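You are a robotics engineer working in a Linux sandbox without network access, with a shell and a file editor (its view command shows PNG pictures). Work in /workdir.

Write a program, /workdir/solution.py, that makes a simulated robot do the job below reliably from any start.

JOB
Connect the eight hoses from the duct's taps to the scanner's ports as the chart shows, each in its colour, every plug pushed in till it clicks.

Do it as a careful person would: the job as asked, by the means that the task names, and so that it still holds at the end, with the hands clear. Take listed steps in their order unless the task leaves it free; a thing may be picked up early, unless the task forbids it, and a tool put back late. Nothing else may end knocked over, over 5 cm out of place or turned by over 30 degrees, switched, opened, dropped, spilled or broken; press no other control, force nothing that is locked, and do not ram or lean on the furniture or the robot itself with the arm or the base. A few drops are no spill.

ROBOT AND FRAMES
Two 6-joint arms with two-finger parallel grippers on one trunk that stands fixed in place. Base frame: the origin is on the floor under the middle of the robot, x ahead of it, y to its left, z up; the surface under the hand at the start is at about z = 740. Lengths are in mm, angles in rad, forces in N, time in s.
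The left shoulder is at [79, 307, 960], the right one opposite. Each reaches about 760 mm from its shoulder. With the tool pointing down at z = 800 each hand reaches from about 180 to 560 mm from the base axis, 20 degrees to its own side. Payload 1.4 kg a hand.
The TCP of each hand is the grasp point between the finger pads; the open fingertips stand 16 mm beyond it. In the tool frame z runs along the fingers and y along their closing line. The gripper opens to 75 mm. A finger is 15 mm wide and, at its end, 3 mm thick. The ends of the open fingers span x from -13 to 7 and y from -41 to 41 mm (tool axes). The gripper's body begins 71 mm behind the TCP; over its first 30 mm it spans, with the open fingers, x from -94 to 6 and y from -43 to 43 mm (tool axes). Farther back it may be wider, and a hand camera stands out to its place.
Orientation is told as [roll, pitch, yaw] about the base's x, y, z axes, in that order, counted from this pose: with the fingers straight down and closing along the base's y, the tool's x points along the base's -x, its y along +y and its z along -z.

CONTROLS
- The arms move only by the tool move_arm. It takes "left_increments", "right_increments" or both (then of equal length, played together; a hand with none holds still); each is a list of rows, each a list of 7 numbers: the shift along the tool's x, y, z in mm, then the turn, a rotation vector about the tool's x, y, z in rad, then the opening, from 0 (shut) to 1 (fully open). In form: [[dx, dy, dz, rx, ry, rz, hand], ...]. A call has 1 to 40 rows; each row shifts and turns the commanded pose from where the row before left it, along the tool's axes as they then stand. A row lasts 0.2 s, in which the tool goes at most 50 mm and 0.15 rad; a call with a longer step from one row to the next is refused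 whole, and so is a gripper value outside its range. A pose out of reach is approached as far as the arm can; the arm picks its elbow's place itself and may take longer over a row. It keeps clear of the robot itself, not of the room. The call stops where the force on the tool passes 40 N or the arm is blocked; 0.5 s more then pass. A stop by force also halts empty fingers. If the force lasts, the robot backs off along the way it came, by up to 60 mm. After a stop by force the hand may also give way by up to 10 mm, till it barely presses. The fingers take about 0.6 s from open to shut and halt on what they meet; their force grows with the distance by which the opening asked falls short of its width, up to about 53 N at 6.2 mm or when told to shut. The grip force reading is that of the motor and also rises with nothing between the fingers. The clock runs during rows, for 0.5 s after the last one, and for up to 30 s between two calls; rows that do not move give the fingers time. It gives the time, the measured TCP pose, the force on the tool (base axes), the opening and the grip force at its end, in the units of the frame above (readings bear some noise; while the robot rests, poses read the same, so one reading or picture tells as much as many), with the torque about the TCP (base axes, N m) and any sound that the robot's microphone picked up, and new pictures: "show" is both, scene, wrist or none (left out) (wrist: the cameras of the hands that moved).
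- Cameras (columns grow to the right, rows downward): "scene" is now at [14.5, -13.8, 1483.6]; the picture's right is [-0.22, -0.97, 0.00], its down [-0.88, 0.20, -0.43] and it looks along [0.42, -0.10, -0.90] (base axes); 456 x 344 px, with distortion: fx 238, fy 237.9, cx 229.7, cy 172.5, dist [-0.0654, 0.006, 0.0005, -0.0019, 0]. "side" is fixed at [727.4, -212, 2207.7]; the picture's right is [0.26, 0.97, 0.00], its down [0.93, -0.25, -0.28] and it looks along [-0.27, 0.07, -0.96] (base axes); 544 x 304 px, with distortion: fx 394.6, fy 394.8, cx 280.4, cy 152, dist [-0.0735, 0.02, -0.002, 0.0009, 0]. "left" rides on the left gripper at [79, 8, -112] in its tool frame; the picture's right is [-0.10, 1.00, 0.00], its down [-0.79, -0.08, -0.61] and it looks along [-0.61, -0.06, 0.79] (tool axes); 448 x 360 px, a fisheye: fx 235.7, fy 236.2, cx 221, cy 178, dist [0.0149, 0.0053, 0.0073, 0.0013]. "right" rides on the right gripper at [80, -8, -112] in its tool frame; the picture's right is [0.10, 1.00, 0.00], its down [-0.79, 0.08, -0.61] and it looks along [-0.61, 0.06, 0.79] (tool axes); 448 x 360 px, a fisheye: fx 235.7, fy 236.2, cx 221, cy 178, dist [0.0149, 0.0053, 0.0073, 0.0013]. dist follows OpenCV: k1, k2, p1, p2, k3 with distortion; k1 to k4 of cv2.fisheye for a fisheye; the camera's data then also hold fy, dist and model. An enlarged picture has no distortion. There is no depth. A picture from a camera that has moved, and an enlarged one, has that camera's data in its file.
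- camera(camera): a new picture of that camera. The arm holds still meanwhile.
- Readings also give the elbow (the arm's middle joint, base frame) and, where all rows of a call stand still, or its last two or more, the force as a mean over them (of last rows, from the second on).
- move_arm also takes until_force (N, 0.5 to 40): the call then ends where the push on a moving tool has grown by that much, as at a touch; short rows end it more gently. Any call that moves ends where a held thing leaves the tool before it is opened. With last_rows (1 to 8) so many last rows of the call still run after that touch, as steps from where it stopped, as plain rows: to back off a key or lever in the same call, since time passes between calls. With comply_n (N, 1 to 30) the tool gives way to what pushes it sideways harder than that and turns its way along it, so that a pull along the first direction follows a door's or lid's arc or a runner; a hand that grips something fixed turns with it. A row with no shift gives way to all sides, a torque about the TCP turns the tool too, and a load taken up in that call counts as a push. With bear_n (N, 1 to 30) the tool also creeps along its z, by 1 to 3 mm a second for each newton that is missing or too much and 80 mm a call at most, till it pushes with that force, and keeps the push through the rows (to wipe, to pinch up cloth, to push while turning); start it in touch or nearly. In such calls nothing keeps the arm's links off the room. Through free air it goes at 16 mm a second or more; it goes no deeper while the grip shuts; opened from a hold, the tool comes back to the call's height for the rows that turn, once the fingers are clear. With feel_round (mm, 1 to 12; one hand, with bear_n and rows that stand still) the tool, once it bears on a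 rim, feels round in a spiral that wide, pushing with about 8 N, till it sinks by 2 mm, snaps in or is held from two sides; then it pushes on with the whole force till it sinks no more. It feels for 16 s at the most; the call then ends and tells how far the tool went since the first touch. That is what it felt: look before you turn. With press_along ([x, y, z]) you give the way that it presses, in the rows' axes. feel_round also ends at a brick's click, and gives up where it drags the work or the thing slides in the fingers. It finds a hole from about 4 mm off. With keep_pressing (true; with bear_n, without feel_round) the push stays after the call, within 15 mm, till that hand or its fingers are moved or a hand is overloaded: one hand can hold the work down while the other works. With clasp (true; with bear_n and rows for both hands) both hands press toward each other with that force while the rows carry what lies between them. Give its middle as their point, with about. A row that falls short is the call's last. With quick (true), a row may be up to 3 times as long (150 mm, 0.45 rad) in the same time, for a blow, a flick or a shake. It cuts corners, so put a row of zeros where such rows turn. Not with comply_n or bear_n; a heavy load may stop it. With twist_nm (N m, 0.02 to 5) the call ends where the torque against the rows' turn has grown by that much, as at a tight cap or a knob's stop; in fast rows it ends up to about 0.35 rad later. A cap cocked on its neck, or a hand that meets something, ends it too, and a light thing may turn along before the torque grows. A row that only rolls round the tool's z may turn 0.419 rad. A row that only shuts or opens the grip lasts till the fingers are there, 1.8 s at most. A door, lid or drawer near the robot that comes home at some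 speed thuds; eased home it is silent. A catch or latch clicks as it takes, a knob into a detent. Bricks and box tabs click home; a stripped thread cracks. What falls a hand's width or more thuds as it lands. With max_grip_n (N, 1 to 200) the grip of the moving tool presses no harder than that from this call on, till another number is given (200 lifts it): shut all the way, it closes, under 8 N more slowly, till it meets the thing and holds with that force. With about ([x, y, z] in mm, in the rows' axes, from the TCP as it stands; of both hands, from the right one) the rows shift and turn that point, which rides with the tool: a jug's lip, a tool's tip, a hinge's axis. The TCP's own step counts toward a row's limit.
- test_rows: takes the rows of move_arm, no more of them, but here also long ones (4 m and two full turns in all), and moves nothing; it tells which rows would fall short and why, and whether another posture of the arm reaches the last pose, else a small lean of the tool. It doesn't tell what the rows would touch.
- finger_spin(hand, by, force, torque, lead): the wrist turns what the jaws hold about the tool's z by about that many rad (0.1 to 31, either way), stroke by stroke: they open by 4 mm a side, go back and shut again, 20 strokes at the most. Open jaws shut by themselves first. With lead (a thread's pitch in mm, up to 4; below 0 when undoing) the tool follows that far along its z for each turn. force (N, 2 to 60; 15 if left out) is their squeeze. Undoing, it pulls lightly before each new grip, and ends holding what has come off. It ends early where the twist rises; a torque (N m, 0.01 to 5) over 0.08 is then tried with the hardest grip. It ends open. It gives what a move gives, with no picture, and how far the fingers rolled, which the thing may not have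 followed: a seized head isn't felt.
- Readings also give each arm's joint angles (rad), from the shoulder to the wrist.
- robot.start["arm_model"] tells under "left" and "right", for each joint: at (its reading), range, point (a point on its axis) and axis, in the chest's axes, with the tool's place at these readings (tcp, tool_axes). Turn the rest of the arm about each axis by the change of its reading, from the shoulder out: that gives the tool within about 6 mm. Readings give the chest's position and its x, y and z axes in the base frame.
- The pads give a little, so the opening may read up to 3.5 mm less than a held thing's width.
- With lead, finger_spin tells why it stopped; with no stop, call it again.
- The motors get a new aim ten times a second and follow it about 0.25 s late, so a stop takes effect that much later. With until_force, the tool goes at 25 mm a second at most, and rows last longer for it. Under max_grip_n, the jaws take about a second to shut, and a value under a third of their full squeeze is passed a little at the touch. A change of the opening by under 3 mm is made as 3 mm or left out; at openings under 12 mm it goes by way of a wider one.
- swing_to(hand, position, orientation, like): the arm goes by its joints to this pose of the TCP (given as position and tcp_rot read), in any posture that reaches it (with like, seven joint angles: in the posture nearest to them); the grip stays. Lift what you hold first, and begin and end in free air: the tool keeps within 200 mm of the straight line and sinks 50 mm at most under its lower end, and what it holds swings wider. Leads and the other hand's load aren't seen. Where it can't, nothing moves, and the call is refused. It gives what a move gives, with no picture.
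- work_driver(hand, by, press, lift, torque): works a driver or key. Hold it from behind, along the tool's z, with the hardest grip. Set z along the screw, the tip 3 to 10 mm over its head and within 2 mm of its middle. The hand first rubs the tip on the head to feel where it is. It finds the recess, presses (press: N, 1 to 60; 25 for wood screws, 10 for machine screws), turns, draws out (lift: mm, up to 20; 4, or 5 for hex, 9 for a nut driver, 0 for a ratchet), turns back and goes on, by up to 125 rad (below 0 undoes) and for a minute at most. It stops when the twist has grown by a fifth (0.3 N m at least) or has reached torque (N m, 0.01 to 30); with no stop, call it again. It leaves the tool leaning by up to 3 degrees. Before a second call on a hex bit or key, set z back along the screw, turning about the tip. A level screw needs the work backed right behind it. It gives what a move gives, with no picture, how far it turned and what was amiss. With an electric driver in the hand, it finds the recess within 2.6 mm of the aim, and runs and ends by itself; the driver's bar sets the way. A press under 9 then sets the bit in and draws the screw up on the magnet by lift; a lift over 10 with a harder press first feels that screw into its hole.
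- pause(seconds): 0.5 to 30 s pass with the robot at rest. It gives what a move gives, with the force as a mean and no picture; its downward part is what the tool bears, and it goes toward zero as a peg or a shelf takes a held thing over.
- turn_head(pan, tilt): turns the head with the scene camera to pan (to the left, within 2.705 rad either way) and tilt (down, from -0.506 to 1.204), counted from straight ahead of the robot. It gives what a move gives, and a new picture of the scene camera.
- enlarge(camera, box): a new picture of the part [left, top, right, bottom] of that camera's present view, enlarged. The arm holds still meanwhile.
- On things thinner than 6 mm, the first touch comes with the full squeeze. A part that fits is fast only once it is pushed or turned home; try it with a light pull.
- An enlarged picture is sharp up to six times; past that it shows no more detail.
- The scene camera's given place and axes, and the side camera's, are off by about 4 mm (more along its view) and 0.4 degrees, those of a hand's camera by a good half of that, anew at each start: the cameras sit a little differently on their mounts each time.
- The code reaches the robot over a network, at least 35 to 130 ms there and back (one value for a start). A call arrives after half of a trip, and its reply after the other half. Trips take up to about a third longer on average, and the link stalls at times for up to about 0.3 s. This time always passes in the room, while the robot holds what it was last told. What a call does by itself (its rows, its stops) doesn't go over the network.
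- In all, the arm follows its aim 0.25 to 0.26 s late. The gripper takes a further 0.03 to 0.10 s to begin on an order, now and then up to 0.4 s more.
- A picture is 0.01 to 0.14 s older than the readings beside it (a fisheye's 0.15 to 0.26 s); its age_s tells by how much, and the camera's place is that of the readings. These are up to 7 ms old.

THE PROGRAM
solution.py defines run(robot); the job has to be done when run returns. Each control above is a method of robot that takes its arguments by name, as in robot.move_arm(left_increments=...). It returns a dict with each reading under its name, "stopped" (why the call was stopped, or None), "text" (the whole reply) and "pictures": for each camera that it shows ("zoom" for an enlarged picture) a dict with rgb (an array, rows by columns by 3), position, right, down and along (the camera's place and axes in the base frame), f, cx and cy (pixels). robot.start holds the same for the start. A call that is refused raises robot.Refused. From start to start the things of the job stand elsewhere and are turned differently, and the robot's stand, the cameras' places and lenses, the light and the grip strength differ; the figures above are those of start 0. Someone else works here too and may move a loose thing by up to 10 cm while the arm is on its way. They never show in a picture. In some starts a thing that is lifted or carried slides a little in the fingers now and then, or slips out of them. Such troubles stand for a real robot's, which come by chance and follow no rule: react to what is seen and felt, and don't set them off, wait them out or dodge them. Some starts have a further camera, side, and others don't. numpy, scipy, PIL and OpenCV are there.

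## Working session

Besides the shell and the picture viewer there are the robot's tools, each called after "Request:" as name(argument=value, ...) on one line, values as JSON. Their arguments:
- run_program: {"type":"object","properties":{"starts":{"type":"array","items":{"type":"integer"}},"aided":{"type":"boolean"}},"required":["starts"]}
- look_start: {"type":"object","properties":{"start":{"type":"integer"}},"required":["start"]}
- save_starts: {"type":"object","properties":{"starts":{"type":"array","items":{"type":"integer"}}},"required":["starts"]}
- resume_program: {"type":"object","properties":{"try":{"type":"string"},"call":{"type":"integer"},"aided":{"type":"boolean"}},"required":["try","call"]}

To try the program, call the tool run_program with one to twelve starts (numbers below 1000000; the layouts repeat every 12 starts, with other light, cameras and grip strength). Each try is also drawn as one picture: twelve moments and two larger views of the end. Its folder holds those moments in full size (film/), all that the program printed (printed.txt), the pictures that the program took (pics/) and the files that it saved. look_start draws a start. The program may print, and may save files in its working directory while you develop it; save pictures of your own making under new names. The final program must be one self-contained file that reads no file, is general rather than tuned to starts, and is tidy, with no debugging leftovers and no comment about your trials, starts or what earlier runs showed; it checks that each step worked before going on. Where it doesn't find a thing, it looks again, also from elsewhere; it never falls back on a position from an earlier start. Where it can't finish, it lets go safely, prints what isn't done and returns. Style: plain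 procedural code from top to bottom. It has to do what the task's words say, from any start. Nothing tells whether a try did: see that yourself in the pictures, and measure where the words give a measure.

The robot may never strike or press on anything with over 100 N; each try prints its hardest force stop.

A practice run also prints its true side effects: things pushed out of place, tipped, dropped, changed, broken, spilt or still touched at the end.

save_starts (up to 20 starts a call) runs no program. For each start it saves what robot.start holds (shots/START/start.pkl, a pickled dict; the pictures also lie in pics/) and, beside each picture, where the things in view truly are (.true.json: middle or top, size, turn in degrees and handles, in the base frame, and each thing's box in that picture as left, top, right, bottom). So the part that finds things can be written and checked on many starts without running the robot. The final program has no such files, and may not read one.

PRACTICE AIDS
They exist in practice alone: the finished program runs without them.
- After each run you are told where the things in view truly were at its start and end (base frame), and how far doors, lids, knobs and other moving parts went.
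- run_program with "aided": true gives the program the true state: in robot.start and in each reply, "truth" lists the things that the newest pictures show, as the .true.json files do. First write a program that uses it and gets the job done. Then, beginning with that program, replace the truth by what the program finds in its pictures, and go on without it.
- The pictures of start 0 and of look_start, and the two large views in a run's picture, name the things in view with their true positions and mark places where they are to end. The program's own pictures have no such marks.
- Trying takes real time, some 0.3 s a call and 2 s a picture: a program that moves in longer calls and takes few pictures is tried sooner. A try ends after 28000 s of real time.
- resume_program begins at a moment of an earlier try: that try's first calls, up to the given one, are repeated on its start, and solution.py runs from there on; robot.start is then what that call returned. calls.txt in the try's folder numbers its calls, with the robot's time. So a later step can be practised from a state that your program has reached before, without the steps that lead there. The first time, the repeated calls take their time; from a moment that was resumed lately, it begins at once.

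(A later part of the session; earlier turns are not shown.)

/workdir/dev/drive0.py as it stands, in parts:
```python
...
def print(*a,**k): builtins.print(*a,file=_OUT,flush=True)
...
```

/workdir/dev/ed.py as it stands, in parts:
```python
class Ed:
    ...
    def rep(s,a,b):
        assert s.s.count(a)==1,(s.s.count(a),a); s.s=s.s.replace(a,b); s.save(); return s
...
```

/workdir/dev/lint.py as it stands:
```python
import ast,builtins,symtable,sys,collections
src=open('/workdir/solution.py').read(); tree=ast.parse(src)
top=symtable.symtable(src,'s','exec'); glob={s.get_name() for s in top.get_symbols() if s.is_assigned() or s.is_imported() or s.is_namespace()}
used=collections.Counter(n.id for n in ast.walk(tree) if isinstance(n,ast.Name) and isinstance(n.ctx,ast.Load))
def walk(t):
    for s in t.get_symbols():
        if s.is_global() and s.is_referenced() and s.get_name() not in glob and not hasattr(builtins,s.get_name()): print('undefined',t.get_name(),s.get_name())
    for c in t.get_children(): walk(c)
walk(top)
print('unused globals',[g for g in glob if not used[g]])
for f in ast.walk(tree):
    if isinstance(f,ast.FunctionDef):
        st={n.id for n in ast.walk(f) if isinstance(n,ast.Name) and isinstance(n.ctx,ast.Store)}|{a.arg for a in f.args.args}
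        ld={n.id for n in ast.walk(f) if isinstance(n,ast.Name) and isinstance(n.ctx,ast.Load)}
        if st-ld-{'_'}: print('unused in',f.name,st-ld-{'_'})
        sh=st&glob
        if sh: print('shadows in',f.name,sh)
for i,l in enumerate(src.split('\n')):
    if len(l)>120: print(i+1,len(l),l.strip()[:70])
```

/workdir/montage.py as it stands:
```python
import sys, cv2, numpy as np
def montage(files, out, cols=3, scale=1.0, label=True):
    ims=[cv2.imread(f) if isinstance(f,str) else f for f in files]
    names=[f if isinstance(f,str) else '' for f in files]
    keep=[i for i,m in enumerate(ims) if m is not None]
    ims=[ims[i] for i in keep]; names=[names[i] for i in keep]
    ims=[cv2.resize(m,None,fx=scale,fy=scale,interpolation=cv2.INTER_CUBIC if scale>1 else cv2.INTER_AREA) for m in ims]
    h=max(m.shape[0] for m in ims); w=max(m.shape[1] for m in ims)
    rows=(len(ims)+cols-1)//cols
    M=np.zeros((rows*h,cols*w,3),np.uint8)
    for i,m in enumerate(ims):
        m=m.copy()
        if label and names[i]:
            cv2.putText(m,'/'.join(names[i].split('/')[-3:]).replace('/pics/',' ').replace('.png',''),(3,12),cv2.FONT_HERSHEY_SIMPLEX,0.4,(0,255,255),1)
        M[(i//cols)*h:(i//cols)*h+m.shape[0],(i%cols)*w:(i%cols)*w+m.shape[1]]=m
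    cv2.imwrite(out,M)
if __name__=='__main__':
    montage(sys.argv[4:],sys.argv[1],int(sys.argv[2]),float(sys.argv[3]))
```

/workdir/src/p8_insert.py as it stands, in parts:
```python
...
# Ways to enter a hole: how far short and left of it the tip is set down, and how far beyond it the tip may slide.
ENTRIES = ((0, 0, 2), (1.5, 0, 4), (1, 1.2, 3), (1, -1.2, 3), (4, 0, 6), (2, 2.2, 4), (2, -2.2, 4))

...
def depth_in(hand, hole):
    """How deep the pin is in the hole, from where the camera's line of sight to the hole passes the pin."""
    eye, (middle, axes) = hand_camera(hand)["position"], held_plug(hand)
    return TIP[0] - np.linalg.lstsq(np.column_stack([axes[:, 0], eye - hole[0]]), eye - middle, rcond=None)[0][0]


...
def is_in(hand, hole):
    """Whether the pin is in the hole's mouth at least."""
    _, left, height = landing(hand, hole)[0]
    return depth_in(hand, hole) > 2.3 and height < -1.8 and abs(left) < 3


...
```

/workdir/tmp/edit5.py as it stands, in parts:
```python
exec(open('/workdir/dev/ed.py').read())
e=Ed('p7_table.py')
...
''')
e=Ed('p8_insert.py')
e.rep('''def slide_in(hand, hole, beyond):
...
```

Request:
run_program(starts=[77,65,60,62,66,70])

```text
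start 77: the program ran to its end; ended at 6 s after 9 calls; force stops 0; side effects: none; picture: runs/063_start77/film.png
truly, at the start (base frame, mm): red test hose middle [294.0, 253.0, 744.0]; red hose plug middle [237.0, 167.0, 747.0], turned 158.0 degrees; red hose plug middle [276.0, 152.0, 747.0], turned 158.0 degrees; red test hose middle [404.0, 171.0, 744.0]; red hose plug middle [370.0, 85.0, 747.0], turned 152.0 degrees; red hose plug middle [407.0, 66.0, 747.0], turned 152.0 degrees; red test hose middle [428.0, 284.0, 744.0]; red hose plug middle [438.0, 182.0, 747.0], turned -162.0 degrees; red hose plug middle [478.0, 194.0, 747.0], turned -162.0 degrees; red test hose middle [598.0, 185.0, 744.0]; red hose plug middle [571.0, 85.0, 747.0], turned 177.0 degrees; red hose plug middle [613.0, 83.0, 747.0], turned 177.0 degrees; blue test hose middle [310.0, -503.0, 744.0]; blue hose plug middle [243.0, -428.0, 747.0], turned 34.0 degrees; blue hose plug middle [278.0, -404.0, 747.0], turned 34.0 degrees; blue test hose middle [408.0, -584.0, 744.0]
truly, at the end (base frame, mm): red test hose middle [294.0, 253.0, 744.0]; red hose plug middle [237.0, 167.0, 747.0], turned 158.0 degrees; red hose plug middle [276.0, 152.0, 747.0], turned 158.0 degrees; red test hose middle [404.0, 171.0, 744.0]; red hose plug middle [370.0, 85.0, 747.0], turned 152.0 degrees; red hose plug middle [407.0, 66.0, 747.0], turned 152.0 degrees; red test hose middle [428.0, 284.0, 744.0]; red hose plug middle [438.0, 182.0, 747.0], turned -162.0 degrees; red hose plug middle [478.0, 194.0, 747.0], turned -162.0 degrees; red test hose middle [598.0, 185.0, 744.0]; red hose plug middle [571.0, 85.0, 747.0], turned 177.0 degrees; red hose plug middle [613.0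, 83.0, 747.0], turned 177.0 degrees; blue test hose middle [310.0, -503.0, 744.0]; blue hose plug middle [243.0, -428.0, 747.0], turned 34.0 degrees; blue hose plug middle [278.0, -404.0, 747.0], turned 34.0 degrees; blue test hose middle [408.0, -584.0, 744.0]
{'left': array([ 1. ,  0.4, -0.5]), 'right': array([0.2, 0.4, 3.1])}

start 65: the program ran to its end; ended at 5 s after 9 calls; force stops 0; side effects: none; picture: runs/063_start65/film.png
truly, at the start (base frame, mm): red test hose middle [294.0, 253.0, 744.0]; red hose plug middle [237.0, 167.0, 747.0], turned 158.0 degrees; red hose plug middle [276.0, 152.0, 747.0], turned 158.0 degrees; red test hose middle [404.0, 171.0, 744.0]; red hose plug middle [370.0, 85.0, 747.0], turned 152.0 degrees; red hose plug middle [407.0, 66.0, 747.0], turned 152.0 degrees; red test hose middle [428.0, 284.0, 744.0]; red hose plug middle [438.0, 182.0, 747.0], turned -162.0 degrees; red hose plug middle [478.0, 194.0, 747.0], turned -162.0 degrees; red test hose middle [598.0, 185.0, 744.0]; red hose plug middle [571.0, 85.0, 747.0], turned 177.0 degrees; red hose plug middle [613.0, 83.0, 747.0], turned 177.0 degrees; blue test hose middle [310.0, -503.0, 744.0]; blue hose plug middle [243.0, -428.0, 747.0], turned 34.0 degrees; blue hose plug middle [278.0, -404.0, 747.0], turned 34.0 degrees; blue test hose middle [408.0, -584.0, 744.0]
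truly, at the end (base frame, mm): red test hose middle [294.0, 253.0, 744.0]; red hose plug middle [237.0, 167.0, 747.0], turned 158.0 degrees; red hose plug middle [276.0, 152.0, 747.0], turned 158.0 degrees; red test hose middle [404.0, 171.0, 744.0]; red hose plug middle [370.0, 85.0, 747.0], turned 152.0 degrees; red hose plug middle [407.0, 66.0, 747.0], turned 152.0 degrees; red test hose middle [428.0, 284.0, 744.0]; red hose plug middle [438.0, 182.0, 747.0], turned -162.0 degrees; red hose plug middle [478.0, 194.0, 747.0], turned -162.0 degrees; red test hose middle [598.0, 185.0, 744.0]; red hose plug middle [571.0, 85.0, 747.0], turned 177.0 degrees; red hose plug middle [613.0, 83.0, 747.0], turned 177.0 degrees; blue test hose middle [310.0, -503.0, 744.0]; blue hose plug middle [243.0, -428.0, 747.0], turned 34.0 degrees; blue hose plug middle [278.0, -404.0, 747.0], turned 34.0 degrees; blue test hose middle [408.0, -584.0, 744.0]
{'left': array([ 0.9,  1.6, -2.4]), 'right': array([-2.9, -1.1,  1.6])}

start 60: the program ran to its end; ended at 6 s after 9 calls; force stops 0; side effects: none; picture: runs/063_start60/film.png
truly, at the start (base frame, mm): red test hose middle [361.0, 207.0, 744.0]; red hose plug middle [313.0, 116.0, 747.0], turned 165.0 degrees; red hose plug middle [354.0, 104.0, 747.0], turned 164.0 degrees; red test hose middle [519.0, 147.0, 744.0]; red hose plug middle [442.0, 79.0, 747.0], turned 143.0 degrees; red hose plug middle [476.0, 54.0, 747.0], turned 143.0 degrees; red test hose middle [452.0, 288.0, 744.0]; red hose plug middle [477.0, 189.0, 747.0], turned -153.0 degrees; red hose plug middle [516.0, 208.0, 747.0], turned -153.0 degrees; red test hose middle [552.0, 238.0, 745.0]; red hose plug middle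 [591.0, 142.0, 747.0], turned -147.0 degrees; red hose plug middle [630.0, 171.0, 747.0], turned -143.0 degrees; blue test hose middle [347.0, -593.0, 744.0]; blue hose plug middle [300.0, -502.0, 747.0], turned 16.0 degrees; blue hose plug middle [340.0, -490.0, 747.0], turned 16.0 degrees; blue test hose middle [416.0, -480.0, 744.0]
truly, at the end (base frame, mm): red test hose middle [361.0, 207.0, 744.0]; red hose plug middle [313.0, 116.0, 747.0], turned 165.0 degrees; red hose plug middle [354.0, 104.0, 747.0], turned 164.0 degrees; red test hose middle [519.0, 147.0, 744.0]; red hose plug middle [442.0, 79.0, 747.0], turned 143.0 degrees; red hose plug middle [476.0, 54.0, 747.0], turned 143.0 degrees; red test hose middle [452.0, 288.0, 744.0]; red hose plug middle [477.0, 189.0, 747.0], turned -153.0 degrees; red hose plug middle [516.0, 208.0, 747.0], turned -153.0 degrees; red test hose middle [552.0, 238.0, 745.0]; red hose plug middle [591.0, 142.0, 747.0], turned -147.0 degrees; red hose plug middle [630.0, 171.0, 747.0], turned -143.0 degrees; blue test hose middle [347.0, -593.0, 744.0]; blue hose plug middle [300.0, -502.0, 747.0], turned 16.0 degrees; blue hose plug middle [340.0, -490.0, 747.0], turned 16.0 degrees; blue test hose middle [416.0, -480.0, 744.0]
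{'left': array([-1.8,  2.9,  1.6]), 'right': array([-3.2,  1.5,  5.9])}

start 62: the program ran to its end; ended at 7 s after 9 calls; force stops 0; side effects: none; picture: runs/063_start62/film.png
truly, at the start (base frame, mm): red test hose middle [264.0, 233.0, 744.0]; red hose plug middle [202.0, 151.0, 747.0], turned 155.0 degrees; red hose plug middle [240.0, 133.0, 747.0], turned 155.0 degrees; red test hose middle [360.0, 273.0, 744.0]; red hose plug middle [290.0, 198.0, 747.0], turned 149.0 degrees; red hose plug middle [326.0, 176.0, 747.0], turned 149.0 degrees; red test hose middle [427.0, 160.0, 744.0]; red hose plug middle [362.0, 84.0, 747.0], turned 145.0 degrees; red hose plug middle [396.0, 60.0, 747.0], turned 145.0 degrees; red test hose middle [513.0, 234.0, 744.0]; red hose plug middle [455.0, 149.0, 747.0], turned 157.0 degrees; red hose plug middle [494.0, 133.0, 747.0], turned 157.0 degrees; blue test hose middle [208.0, -518.0, 745.0]; blue hose plug middle [209.0, -422.0, 749.0], turned -176.0 degrees; blue hose plug middle [272.0, -443.0, 752.0], turned 134.0 degrees; blue test hose middle [294.0, -470.0, 744.0]
truly, at the end (base frame, mm): red test hose middle [264.0, 233.0, 744.0]; red hose plug middle [202.0, 151.0, 747.0], turned 155.0 degrees; red hose plug middle [240.0, 133.0, 747.0], turned 155.0 degrees; red test hose middle [360.0, 273.0, 744.0]; red hose plug middle [290.0, 198.0, 747.0], turned 149.0 degrees; red hose plug middle [326.0, 176.0, 747.0], turned 149.0 degrees; red test hose middle [427.0, 160.0, 744.0]; red hose plug middle [362.0, 84.0, 747.0], turned 145.0 degrees; red hose plug middle [396.0, 60.0, 747.0], turned 145.0 degrees; red test hose middle [513.0, 234.0, 744.0]; red hose plug middle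 [455.0, 149.0, 747.0], turned 157.0 degrees; red hose plug middle [494.0, 133.0, 747.0], turned 157.0 degrees; blue test hose middle [208.0, -518.0, 745.0]; blue hose plug middle [209.0, -422.0, 749.0], turned -176.0 degrees; blue hose plug middle [272.0, -443.0, 752.0], turned 134.0 degrees; blue test hose middle [294.0, -470.0, 744.0]
{'left': array([-1.7, -2.8,  5.2]), 'right': array([ 1.1, -4.5,  1.2])}

start 66: the program ran to its end; ended at 7 s after 9 calls; force stops 0; side effects: none; picture: runs/063_start66/film.png
truly, at the start (base frame, mm): red test hose middle [303.0, 443.0, 744.0]; red hose plug middle [297.0, 340.0, 747.0], turned -171.0 degrees; red hose plug middle [339.0, 346.0, 747.0], turned -171.0 degrees; red test hose middle [426.0, 326.0, 744.0]; red hose plug middle [461.0, 230.0, 747.0], turned -148.0 degrees; red hose plug middle [497.0, 252.0, 747.0], turned -148.0 degrees; red test hose middle [488.0, 448.0, 744.0]; red hose plug middle [476.0, 346.0, 747.0], turned -175.0 degrees; red hose plug middle [517.0, 350.0, 747.0], turned -175.0 degrees; red test hose middle [574.0, 366.0, 744.0]; red hose plug middle [599.0, 266.0, 747.0], turned -154.0 degrees; red hose plug middle [637.0, 285.0, 747.0], turned -154.0 degrees; blue test hose middle [320.0, -392.0, 745.0]; blue hose plug middle [304.0, -290.0, 747.0], turned -2.0 degrees; blue hose plug middle [349.0, -293.0, 747.0], turned -4.0 degrees; blue test hose middle [367.0, -350.0, 744.0]
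truly, at the end (base frame, mm): red test hose middle [303.0, 443.0, 744.0]; red hose plug middle [297.0, 340.0, 747.0], turned -171.0 degrees; red hose plug middle [339.0, 346.0, 747.0], turned -171.0 degrees; red test hose middle [426.0, 326.0, 744.0]; red hose plug middle [461.0, 230.0, 747.0], turned -148.0 degrees; red hose plug middle [497.0, 252.0, 747.0], turned -148.0 degrees; red test hose middle [488.0, 448.0, 744.0]; red hose plug middle [476.0, 346.0, 747.0], turned -175.0 degrees; red hose plug middle [517.0, 350.0, 747.0], turned -175.0 degrees; red test hose middle [574.0, 366.0, 744.0]; red hose plug middle [599.0, 266.0, 747.0], turned -154.0 degrees; red hose plug middle [637.0, 285.0, 747.0], turned -154.0 degrees; blue test hose middle [320.0, -392.0, 745.0]; blue hose plug middle [304.0, -290.0, 747.0], turned -2.0 degrees; blue hose plug middle [349.0, -293.0, 747.0], turned -4.0 degrees; blue test hose middle [367.0, -350.0, 744.0]
{'left': array([-3.2, -0.4,  2.5]), 'right': array([-1. , -0.9,  5.5])}

start 70: the program ran to its end; ended at 6 s after 9 calls; force stops 0; side effects: none; picture: runs/063_start70/film.png
truly, at the start (base frame, mm): red test hose middle [354.0, 208.0, 744.0]; red hose plug middle [292.0, 126.0, 747.0], turned 155.0 degrees; red hose plug middle [330.0, 108.0, 747.0], turned 155.0 degrees; red test hose middle [440.0, 205.0, 744.0]; red hose plug middle [451.0, 104.0, 747.0], turned -165.0 degrees; red hose plug middle [492.0, 115.0, 747.0], turned -165.0 degrees; red test hose middle [478.0, 297.0, 744.0]; red hose plug middle [473.0, 194.0, 747.0], turned -171.0 degrees; red hose plug middle [515.0, 201.0, 747.0], turned -171.0 degrees; red test hose middle [672.0, 297.0, 744.0]; red hose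 plug middle [620.0, 208.0, 747.0], turned 162.0 degrees; red hose plug middle [660.0, 195.0, 747.0], turned 162.0 degrees; blue test hose middle [324.0, -531.0, 745.0]; blue hose plug middle [305.0, -429.0, 747.0], turned 0.0 degrees; blue hose plug middle [354.0, -432.0, 747.0], turned -5.0 degrees; blue test hose middle [507.0, -394.0, 744.0]
truly, at the end (base frame, mm): red test hose middle [354.0, 208.0, 744.0]; red hose plug middle [292.0, 126.0, 747.0], turned 155.0 degrees; red hose plug middle [330.0, 108.0, 747.0], turned 155.0 degrees; red test hose middle [440.0, 205.0, 744.0]; red hose plug middle [451.0, 104.0, 747.0], turned -165.0 degrees; red hose plug middle [492.0, 115.0, 747.0], turned -165.0 degrees; red test hose middle [478.0, 297.0, 744.0]; red hose plug middle [473.0, 194.0, 747.0], turned -171.0 degrees; red hose plug middle [515.0, 201.0, 747.0], turned -171.0 degrees; red test hose middle [672.0, 297.0, 744.0]; red hose plug middle [620.0, 208.0, 747.0], turned 162.0 degrees; red hose plug middle [660.0, 195.0, 747.0], turned 162.0 degrees; blue test hose middle [324.0, -531.0, 745.0]; blue hose plug middle [305.0, -429.0, 747.0], turned 0.0 degrees; blue hose plug middle [354.0, -432.0, 747.0], turned -5.0 degrees; blue test hose middle [507.0, -394.0, 744.0]
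{'left': array([-3.6, -1. ,  6. ]), 'right': array([-1.5,  1.4, -0.7])}
```

```bash
cd /workdir && python3 montage.py tmp/m.png 8 1.3 runs/063_start*/*_tip*.jpg && ls runs/063_start77
```

```text
0009_tipl0.jpg
0009_tipl1.jpg
0009_tipr0.jpg
0009_tipr1.jpg
calls.txt
film
film.png
out.txt
pics
printed.txt
solution.py
```

View /workdir/tmp/m.png

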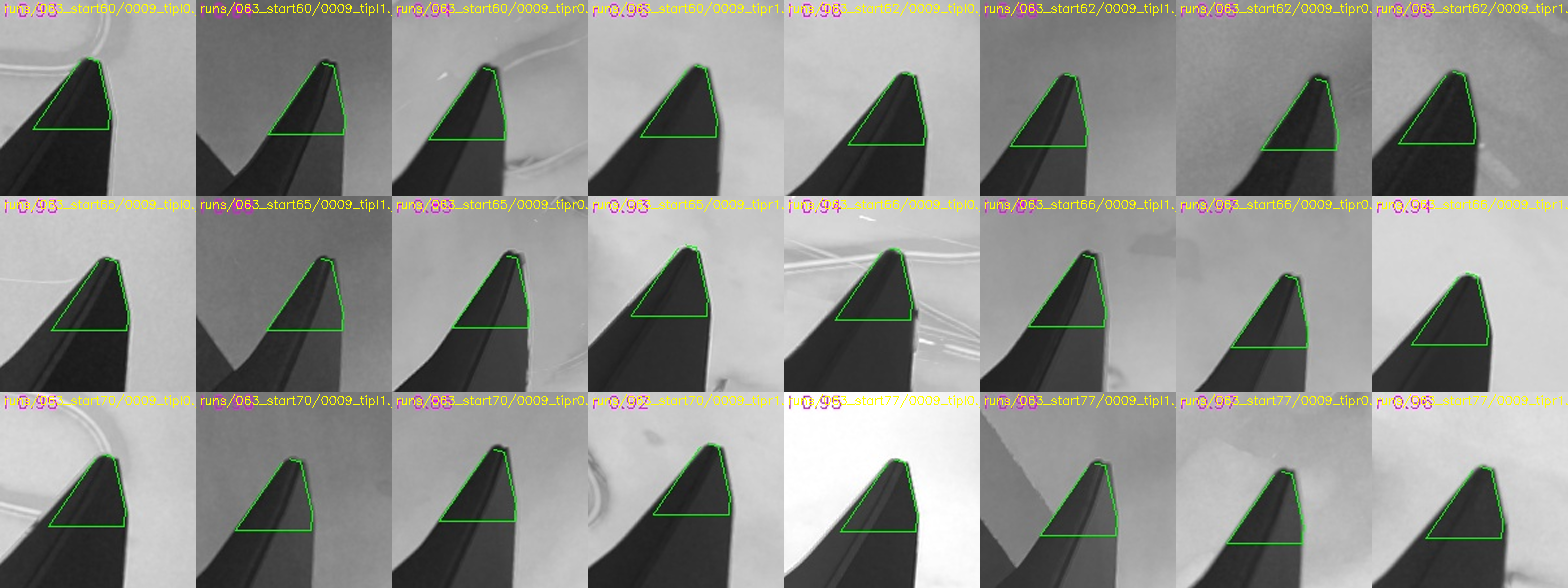

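```bash
cd /workdir && grep -E "TRY|slide|ENTER|TROUBLE" runs/062_start62/out.txt | awk '{ $1=""; print }' | cut -c1-100 | python3 -c "
import sys,re
cur=''
for l in sys.stdin:
    l=l.strip()
    if 'TRY' in l: cur=l.split('TRY')[1]+' | '; sl=[]
    elif 'slide' in l: sl.append(re.sub(r'\s+',' ',l.split('[')[1]).strip(' ]'))
    elif 'ENTER' in l: print(cur, sl[0],'..',sl[len(sl)//2],'..',sl[-1], '('+str(len(sl))+')', l.split('ENTER')[1])
    else: print(l)
"; cat dev/ent.py | head -40
```

```text
 l B ahead -0.8 left -0.2 h 5.0 skew -12 cam 46 |  -1. 0.1 -0.9 .. -0.8 0.2 -0.9 .. 1.7 -0.3 -3.5 (4)  left B 0 3.15 True
 r 1 ahead -1.5 left 0.1 h 7.4 skew 0 cam 18 |  -0.8 1.2 -0.2 .. 0.2 0.8 -0.8 .. 2.6 0.7 -1.1 (5)  right 1 0 -1.07 False
 r 1 ahead -4.7 left 0.9 h 3.9 skew -1 cam 16 |  -4.4 1.4 -1.3 .. -3.5 -0.1 -2.7 .. -3.1 -1.2 -3.3 (5)  right 1 0 2.682 True
 r 1 ahead -0.5 left -0.4 h 9.9 skew 4 cam 21 |  0. 0. 1.2 .. 0.8 -0.3 0.6 .. 2.8 -0.3 0.4 (3)  right 1 0 -1.251 False
 r 1 ahead -2.7 left -0.3 h 7.7 skew 0 cam 18 |  -3. 2.3 0. .. -0.7 1.1 -0.4 .. 4.2 -0.2 -1.4 (11)  right 1 0 -1.339 False
 r 1 ahead -3.1 left 0.5 h 6.7 skew -1 cam 13 |  -2.9 2.4 0.1 .. -0.3 1.1 -0.5 .. 3.6 0.5 -0.7 (9)  right 1 1.2 -1.334 False
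 r 1 ahead -3.7 left -1.0 h 6.5 skew -1 cam 13 |  -1.4 -2.7 1.8 .. 0.5 -1.4 0.6 .. 3. -1.5 -0.7 (5)  right 1 -1.2 -1.237 False
 r 1 ahead -7.4 left 0.8 h 3.2 skew -0 cam 12 |  -7.7 1.5 -0.5 .. -5.1 0.2 -1.7 .. -3.5 -0.8 -3.3 (7)  right 1 0 2.226 False
 r 1 ahead -5.0 left 2.7 h 4.4 skew -1 cam 10 |  -5.4 3.7 -0.2 .. -1.2 2.5 -0.7 .. 4.8 2.3 -1.2 (11)  right 1 2.2 -1.372 False
 r 1 ahead -4.6 left -1.5 h 9.2 skew 1 cam 14 |  -3.7 -1.8 5.5 .. 0.1 -2.9 3.9 .. 5.1 -3.5 0.5 (9)  right 1 -2.2 -1.405 False
724.5 TROUBLE the pin does not find hole 1
 r 1 ahead -4.5 left -0.0 h 6.8 skew 2 cam 12 |  -4.1 2.3 -0.2 .. -3.1 0.6 -1.5 .. -2.5 0.2 -1.6 (12)  right 1 0 1.434 False
 r 1 ahead -3.2 left 0.8 h 6.1 skew -0 cam 8 |  -3.5 1. 0.1 .. 0.1 1.7 -0.5 .. 3.7 1.6 -0.5 (8)  right 1 1.2 -1.206 False
 r 1 ahead -3.7 left -0.8 h 6.8 skew 3 cam 7 |  -2.1 -0.7 2.8 .. -0.2 -1.2 1.8 .. 3.2 -1.3 0.1 (7)  right 1 -1.2 -1.131 False
 r 1 ahead -6.6 left -0.2 h 5.9 skew 0 cam 7 |  -6.3 0.8 -0.2 .. -4. 0.2 -1.9 .. -3.4 -0.4 -3.2 (7)  right 1 0 2.199 False
 r 1 ahead -4.2 left 1.6 h 7.1 skew 4 cam 8 |  -3.5 2.4 0.7 .. -1. 2.2 -0.4 .. 5.2 2. -1. (11)  right 1 2.2 -1.284 False
 r 1 ahead -5.1 left -2.2 h 6.2 skew 1 cam 7 |  -4.3 -2.5 2.5 .. -0.1 -2.9 0.1 .. 4.6 -2.1 -1.1 (11)  right 1 -2.2 -1.161 False
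847.6 TROUBLE the pin does not find hole 1
 r 1 ahead -5.0 left -0.7 h 7.1 skew 1 cam 9 |  -4.5 -0.2 0.8 .. -1.5 -0.5 -0.3 .. 7.2 -0. -0.7 (11)  right 1 0 -1.275 False
 r 1 ahead -3.5 left 0.6 h 6.0 skew 3 cam 8 |  -3.3 1.9 1.4 .. 0.2 1. -0.4 .. 3.4 1.6 -0.8 (10)  right 1 1.2 -1.116 False
 r 1 ahead -3.2 left -1.1 h 5.7 skew 1 cam 5 |  -2.6 0.6 0.5 .. -0.6 -1. -0.5 .. 3.7 -1.4 -1. (9)  right 1 -1.2 -1.196 False
 r 1 ahead -7.8 left -0.1 h 4.8 skew 3 cam 7 |  -7.1 0.2 1.6 .. -2.9 -0.3 -0.8 .. -1.8 0.2 -2. (12)  right 1 0 0.659 False
 r 1 ahead -4.1 left 3.0 h 5.8 skew 1 cam 7 |  -4.2 3.6 0. .. -0.5 1.6 -0.5 .. 4.7 2. -0.8 (8)  right 1 2.2 -1.126 False
 r 1 ahead -4.7 left -2.5 h 6.9 skew 4 cam 8 |  -4.2 -2.9 3.9 .. 1.2 -2. -0.5 .. 5. -1.5 -1.1 (12)  right 1 -2.2 -1.241 False
975.8 TROUBLE the pin does not find hole 1
import sys,re
for d in sys.argv[1:]:
    L=open(d+'/out.txt').read().split('\n')
    for i,l in enumerate(L):
        if 'ENTER' in l:
            tr=next(x for x in L[i::-1] if 'TRY' in x)[12:]
            w=L[i-1]; m=re.search(r'ahead (\S+) left (\S+) h (\S+) view (\S+) (\S+)',w)
            n=sum('slide' in x for x in L[L.index(next(x for x in L[i::-1] if 'TRY' in x)):i])
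            name=l.split()[4]
            nxt=next((x[12:] for x in L[i+1:] if ('SEAT' in x and x.split()[4]==name) or ('ENTER' in x and x.split()[4]==name) or 'TROUBLE' in x),'')
            print(d[-7:],l[:4],l[18:],'|',m and m.groups(),n,'|',tr[4:],'=>',nxt[:22])
```

```bash
cd /workdir && python3 - <<'EOF'
import glob,re,collections
stat=collections.defaultdict(lambda:[0,0])
rows=[]
for d in sorted(glob.glob('runs/059_*')+glob.glob('runs/054_*')):
    L=open(d+'/out.txt').read().split('\n')
    seq=collections.defaultdict(list); tr=None; sl=[]
    for l in L:
        if 'TRY' in l: tr=l.split('TRY')[1]; sl=[]
        elif ' slide ' in l: sl.append([float(x) for x in l.split('[')[1].strip(' ]').split()])
        elif 'ENTER' in l:
            p=l.split('ENTER')[1].split(); name=p[1]; ok=p[-1]=='True'
            seq[name].append((float(p[2]),ok,tr,sl[0] if sl else None,sl[-1] if sl else None,p[3]))
    for name,s in seq.items():
        if len(s)>1 and not all(x[1] for x in s):
            print(d[5:],name,' ; '.join('%s%s a%.1f>%.1f l%.1f c%s d%s'%('+' if x[1] else '-',x[0],x[3][0],x[4][0],x[4][1],x[2].split()[-1],x[5][:4]) for x in s if x[3]))
EOF
```

```text
054_start48 3 -0.0 a-3.0>2.2 l0.8 c14 d-0.3 ; +0.0 a-3.9>-2.8 l-1.2 c15 d3.69
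054_start48 G -0.0 a-3.5>-0.2 l1.2 c24 d2.16 ; -0.0 a-2.7>4.3 l1.5 c25 d-0.7 ; -1.2 a-3.3>4.7 l4.5 c23 d-0.8 ; -0.0 a-1.5>2.5 l1.6 c19 d-0.4 ; -0.0 a-3.7>4.7 l1.1 c20 d-0.6 ; -1.2 a-3.1>3.3 l2.6 c21 d-0.3 ; --1.2 a-2.6>3.6 l0.1 c19 d-0.6 ; -0.0 a-4.1>5.0 l3.4 c22 d-1.1 ; -2.2 a-3.3>5.0 l3.9 c22 d-1.1 ; +-2.2 a-3.3>-0.7 l-2.2 c21 d2.86
054_start48 H -0.0 a-1.1>2.9 l1.3 c29 d-1.0 ; +0.0 a-1.8>-1.6 l-1.5 c29 d3.15
054_start50 3 -0.0 a-4.3>3.5 l1.3 c15 d-1.5 ; -0.0 a-3.6>5.6 l2.1 c10 d-1.7 ; -1.2 a-2.1>4.2 l0.6 c13 d-1.3 ; --1.2 a-2.9>4.6 l-0.7 c12 d-1.4 ; -0.0 a-7.7>-4.0 l-1.5 c11 d3.95 ; -2.2 a-2.9>6.2 l2.9 c13 d-1.3 ; --2.2 a-2.9>4.4 l-3.5 c9 d-1.0 ; +0.0 a-1.7>1.0 l0.1 c32 d3.82
054_start50 F -0.0 a-0.5>2.9 l0.3 c11 d-0.9 ; +0.0 a-2.6>0.3 l-0.5 c27 d3.57
054_start52 7 -0.0 a-7.0>1.0 l0.8 c29 d2.13 ; +0.0 a-5.4>0.4 l0.9 c28 d2.76
054_start53 H -0.0 a0.0>2.8 l0.8 c37 d-0.8 ; +0.0 a-3.4>-0.3 l-1.0 c38 d3.54
054_start56 4 -0.0 a-0.6>0.5 l0.0 c39 d2.17 ; -0.0 a-2.7>0.7 l-0.1 c37 d1.98 ; +1.2 a-2.4>0.4 l0.6 c37 d2.50 ; +0.0 a-4.3>0.4 l0.1 c36 d3.02
054_start57 E -0.0 a0.2>2.5 l0.9 c18 d-0.4 ; +0.0 a-5.3>-0.9 l-0.1 c16 d2.65
054_start57 4 -0.0 a-1.6>2.6 l-0.6 c13 d-1.0 ; +0.0 a-4.9>-1.9 l1.2 c15 d2.83
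054_start58 D -0.0 a-6.3>-5.8 l1.4 c19 d2.89 ; +0.0 a-2.8>-2.7 l1.2 c23 d2.98
054_start58 7 -0.0 a-6.3>-2.9 l-0.4 c18 d0.98 ; +0.0 a-4.3>-1.3 l-1.0 c19 d3.11
054_start59 D -0.0 a-1.1>2.3 l0.5 c40 d0.52 ; +0.0 a-3.3>1.0 l-2.3 c42 d3.17
059_start60 G -0.0 a-1.1>-0.9 l-2.0 c28 d3.80 ; +0.0 a-1.9>-0.1 l-1.0 c31 d2.92
059_start62 1 +0.0 a-2.9>-1.7 l0.1 c21 d3.07 ; -0.0 a-1.8>2.9 l1.2 c21 d-0.9 ; +0.0 a-4.9>-2.3 l-0.1 c19 d2.47 ; +0.0 a-3.2>-1.9 l-0.5 c17 d2.60 ; -0.0 a-0.5>2.2 l2.1 c18 d-0.5 ; -0.0 a-1.9>4.3 l1.4 c18 d-1.4 ; -1.2 a-3.6>3.4 l1.8 c14 d-1.0 ; --1.2 a-3.1>3.6 l-3.8 c12 d-0.8 ; -0.0 a-6.7>5.9 l2.8 c10 d-1.2 ; -2.2 a-4.3>5.7 l2.4 c8 d-1.2 ; --2.2 a-2.6>4.6 l-2.1 c8 d-1.1 ; -0.0 a-2.3>2.7 l0.8 c11 d-1.4 ; -0.0 a-3.5>4.3 l1.1 c12 d-1.3 ; -1.2 a-0.8>3.6 l1.6 c11 d-2.4 ; --1.2 a-2.3>3.2 l0.1 c14 d-2.4 ; -0.0 a-3.8>4.2 l0.7 c11 d-1.3 ; -2.2 a-4.6>4.5 l3.9 c12 d-1.2 ; --2.2 a-4.5>3.3 l-1.2 c13 d-1.9 ; +0.0 a-5.6>-1.0 l0.1 c18 d3.72
059_start62 A -0.0 a0.9>2.6 l0.2 c31 d-0.2 ; +0.0 a-2.1>0.4 l0.1 c28 d3.05
059_start62 4 -0.0 a-1.5>2.1 l0.6 c45 d-0.3 ; +0.0 a-1.8>1.5 l-0.5 c46 d4.07
059_start62 H -0.0 a0.8>2.6 l0.0 c24 d-1.0 ; -0.0 a-3.3>-2.5 l-2.2 c25 d3.29 ; -1.2 a-3.3>4.4 l3.0 c23 d-1.4 ; --1.2 a-0.3>4.2 l-1.3 c23 d-0.9 ; +0.0 a-2.8>-1.8 l-2.3 c20 d3.16
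059_start63 H -0.0 a-0.8>2.5 l-0.0 c30 d-0.8 ; +0.0 a-3.0>-1.0 l-1.1 c30 d3.09
059_start64 6 -0.0 a-4.1>-0.6 l0.1 c29 d2.19 ; +0.0 a-3.5>-0.1 l-0.1 c31 d2.79
059_start65 H -0.0 a-0.6>4.1 l2.2 c39 d-1.1 ; +0.0 a-0.8>0.7 l-0.1 c42 d3.27
059_start68 8 -0.0 a-4.3>0.9 l-0.2 c34 d1.70 ; +0.0 a-3.8>0.1 l-1.9 c37 d2.71
059_start69 E -0.0 a0.9>2.8 l0.7 c24 d-0.6 ; +0.0 a-4.7>-0.1 l0.5 c25 d3.83
059_start69 8 -0.0 a-7.2>1.8 l-0.5 c38 d2.26 ; +0.0 a-2.0>1.1 l0.1 c39 d2.92
059_start69 H -0.0 a-0.6>2.7 l0.5 c27 d-0.8 ; -0.0 a-0.9>5.8 l1.4 c25 d-1.3 ; +1.2 a-2.3>-1.7 l0.3 c24 d2.81
059_start69 6 -0.0 a-3.4>-0.2 l0.3 c29 d2.14 ; +0.0 a-3.9>-0.3 l0.7 c31 d3.33
059_start70 A -0.0 a-0.5>3.9 l0.7 c19 d-1.1 ; +0.0 a-3.7>-3.4 l1.2 c18 d2.68
059_start70 7 -0.0 a-3.2>-1.4 l-1.2 c21 d1.27 ; +0.0 a-3.4>-0.4 l-0.6 c20 d2.85
059_start70 8 -0.0 a-4.3>3.3 l-1.2 c13 d-0.8 ; +0.0 a-4.3>-3.1 l-1.4 c12 d2.86
059_start71 6 -0.0 a-0.8>1.3 l-0.4 c29 d2.08 ; +0.0 a-2.4>1.6 l-1.0 c28 d2.56
```

```bash
cd /workdir && python3 - <<'EOF'
exec(open('/workdir/dev/ed.py').read())
e=Ed('p8_insert.py')
e.rep("ENTRIES = ((0, 0, 2), (1.5, 0, 4), (1, 1.2, 3), (1, -1.2, 3), (4, 0, 6), (2, 2.2, 4), (2, -2.2, 4))",
      "ENTRIES = ((0, 0, 2), (2, 0, 4), (3.5, -1.2, 3), (3.5, 1.2, 3), (4, 0, 6), (3, -2.2, 4), (3, 2.2, 4))")
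e.rep("    return depth_in(hand, hole) > 2.3 and height < -1.8 and abs(left) < 3",
      "    return depth_in(hand, hole) > (2 if height < -3 else 2.3) and height < -1.8 and abs(left) < 3")
EOF
grep -n "ENTRIES =" src/p8_insert.py; grep -n "2 if height" src/p8_insert.py
python3 dev/build.py -final && python3 dev/lint.py | grep -v shadows; grep -nE "DEV|dev_|log\(|open\(" solution.py; awk 'length>120' solution.py | head; rm -rf dev/src_v7; cp -r src dev/src_v7; cp solution.py dev/final_v7.py; md5sum solution.py
```

```text
5:ENTRIES = ((0, 0, 2), (2, 0, 4), (3.5, -1.2, 3), (3.5, 1.2, 3), (4, 0, 6), (3, -2.2, 4), (3, 2.2, 4))
182:    return depth_in(hand, hole) > (2 if height < -3 else 2.3) and height < -1.8 and abs(left) < 3
1885 lines
unused globals ['run']
364af962ddd4993c2d61e1872bfc4534  solution.py
```

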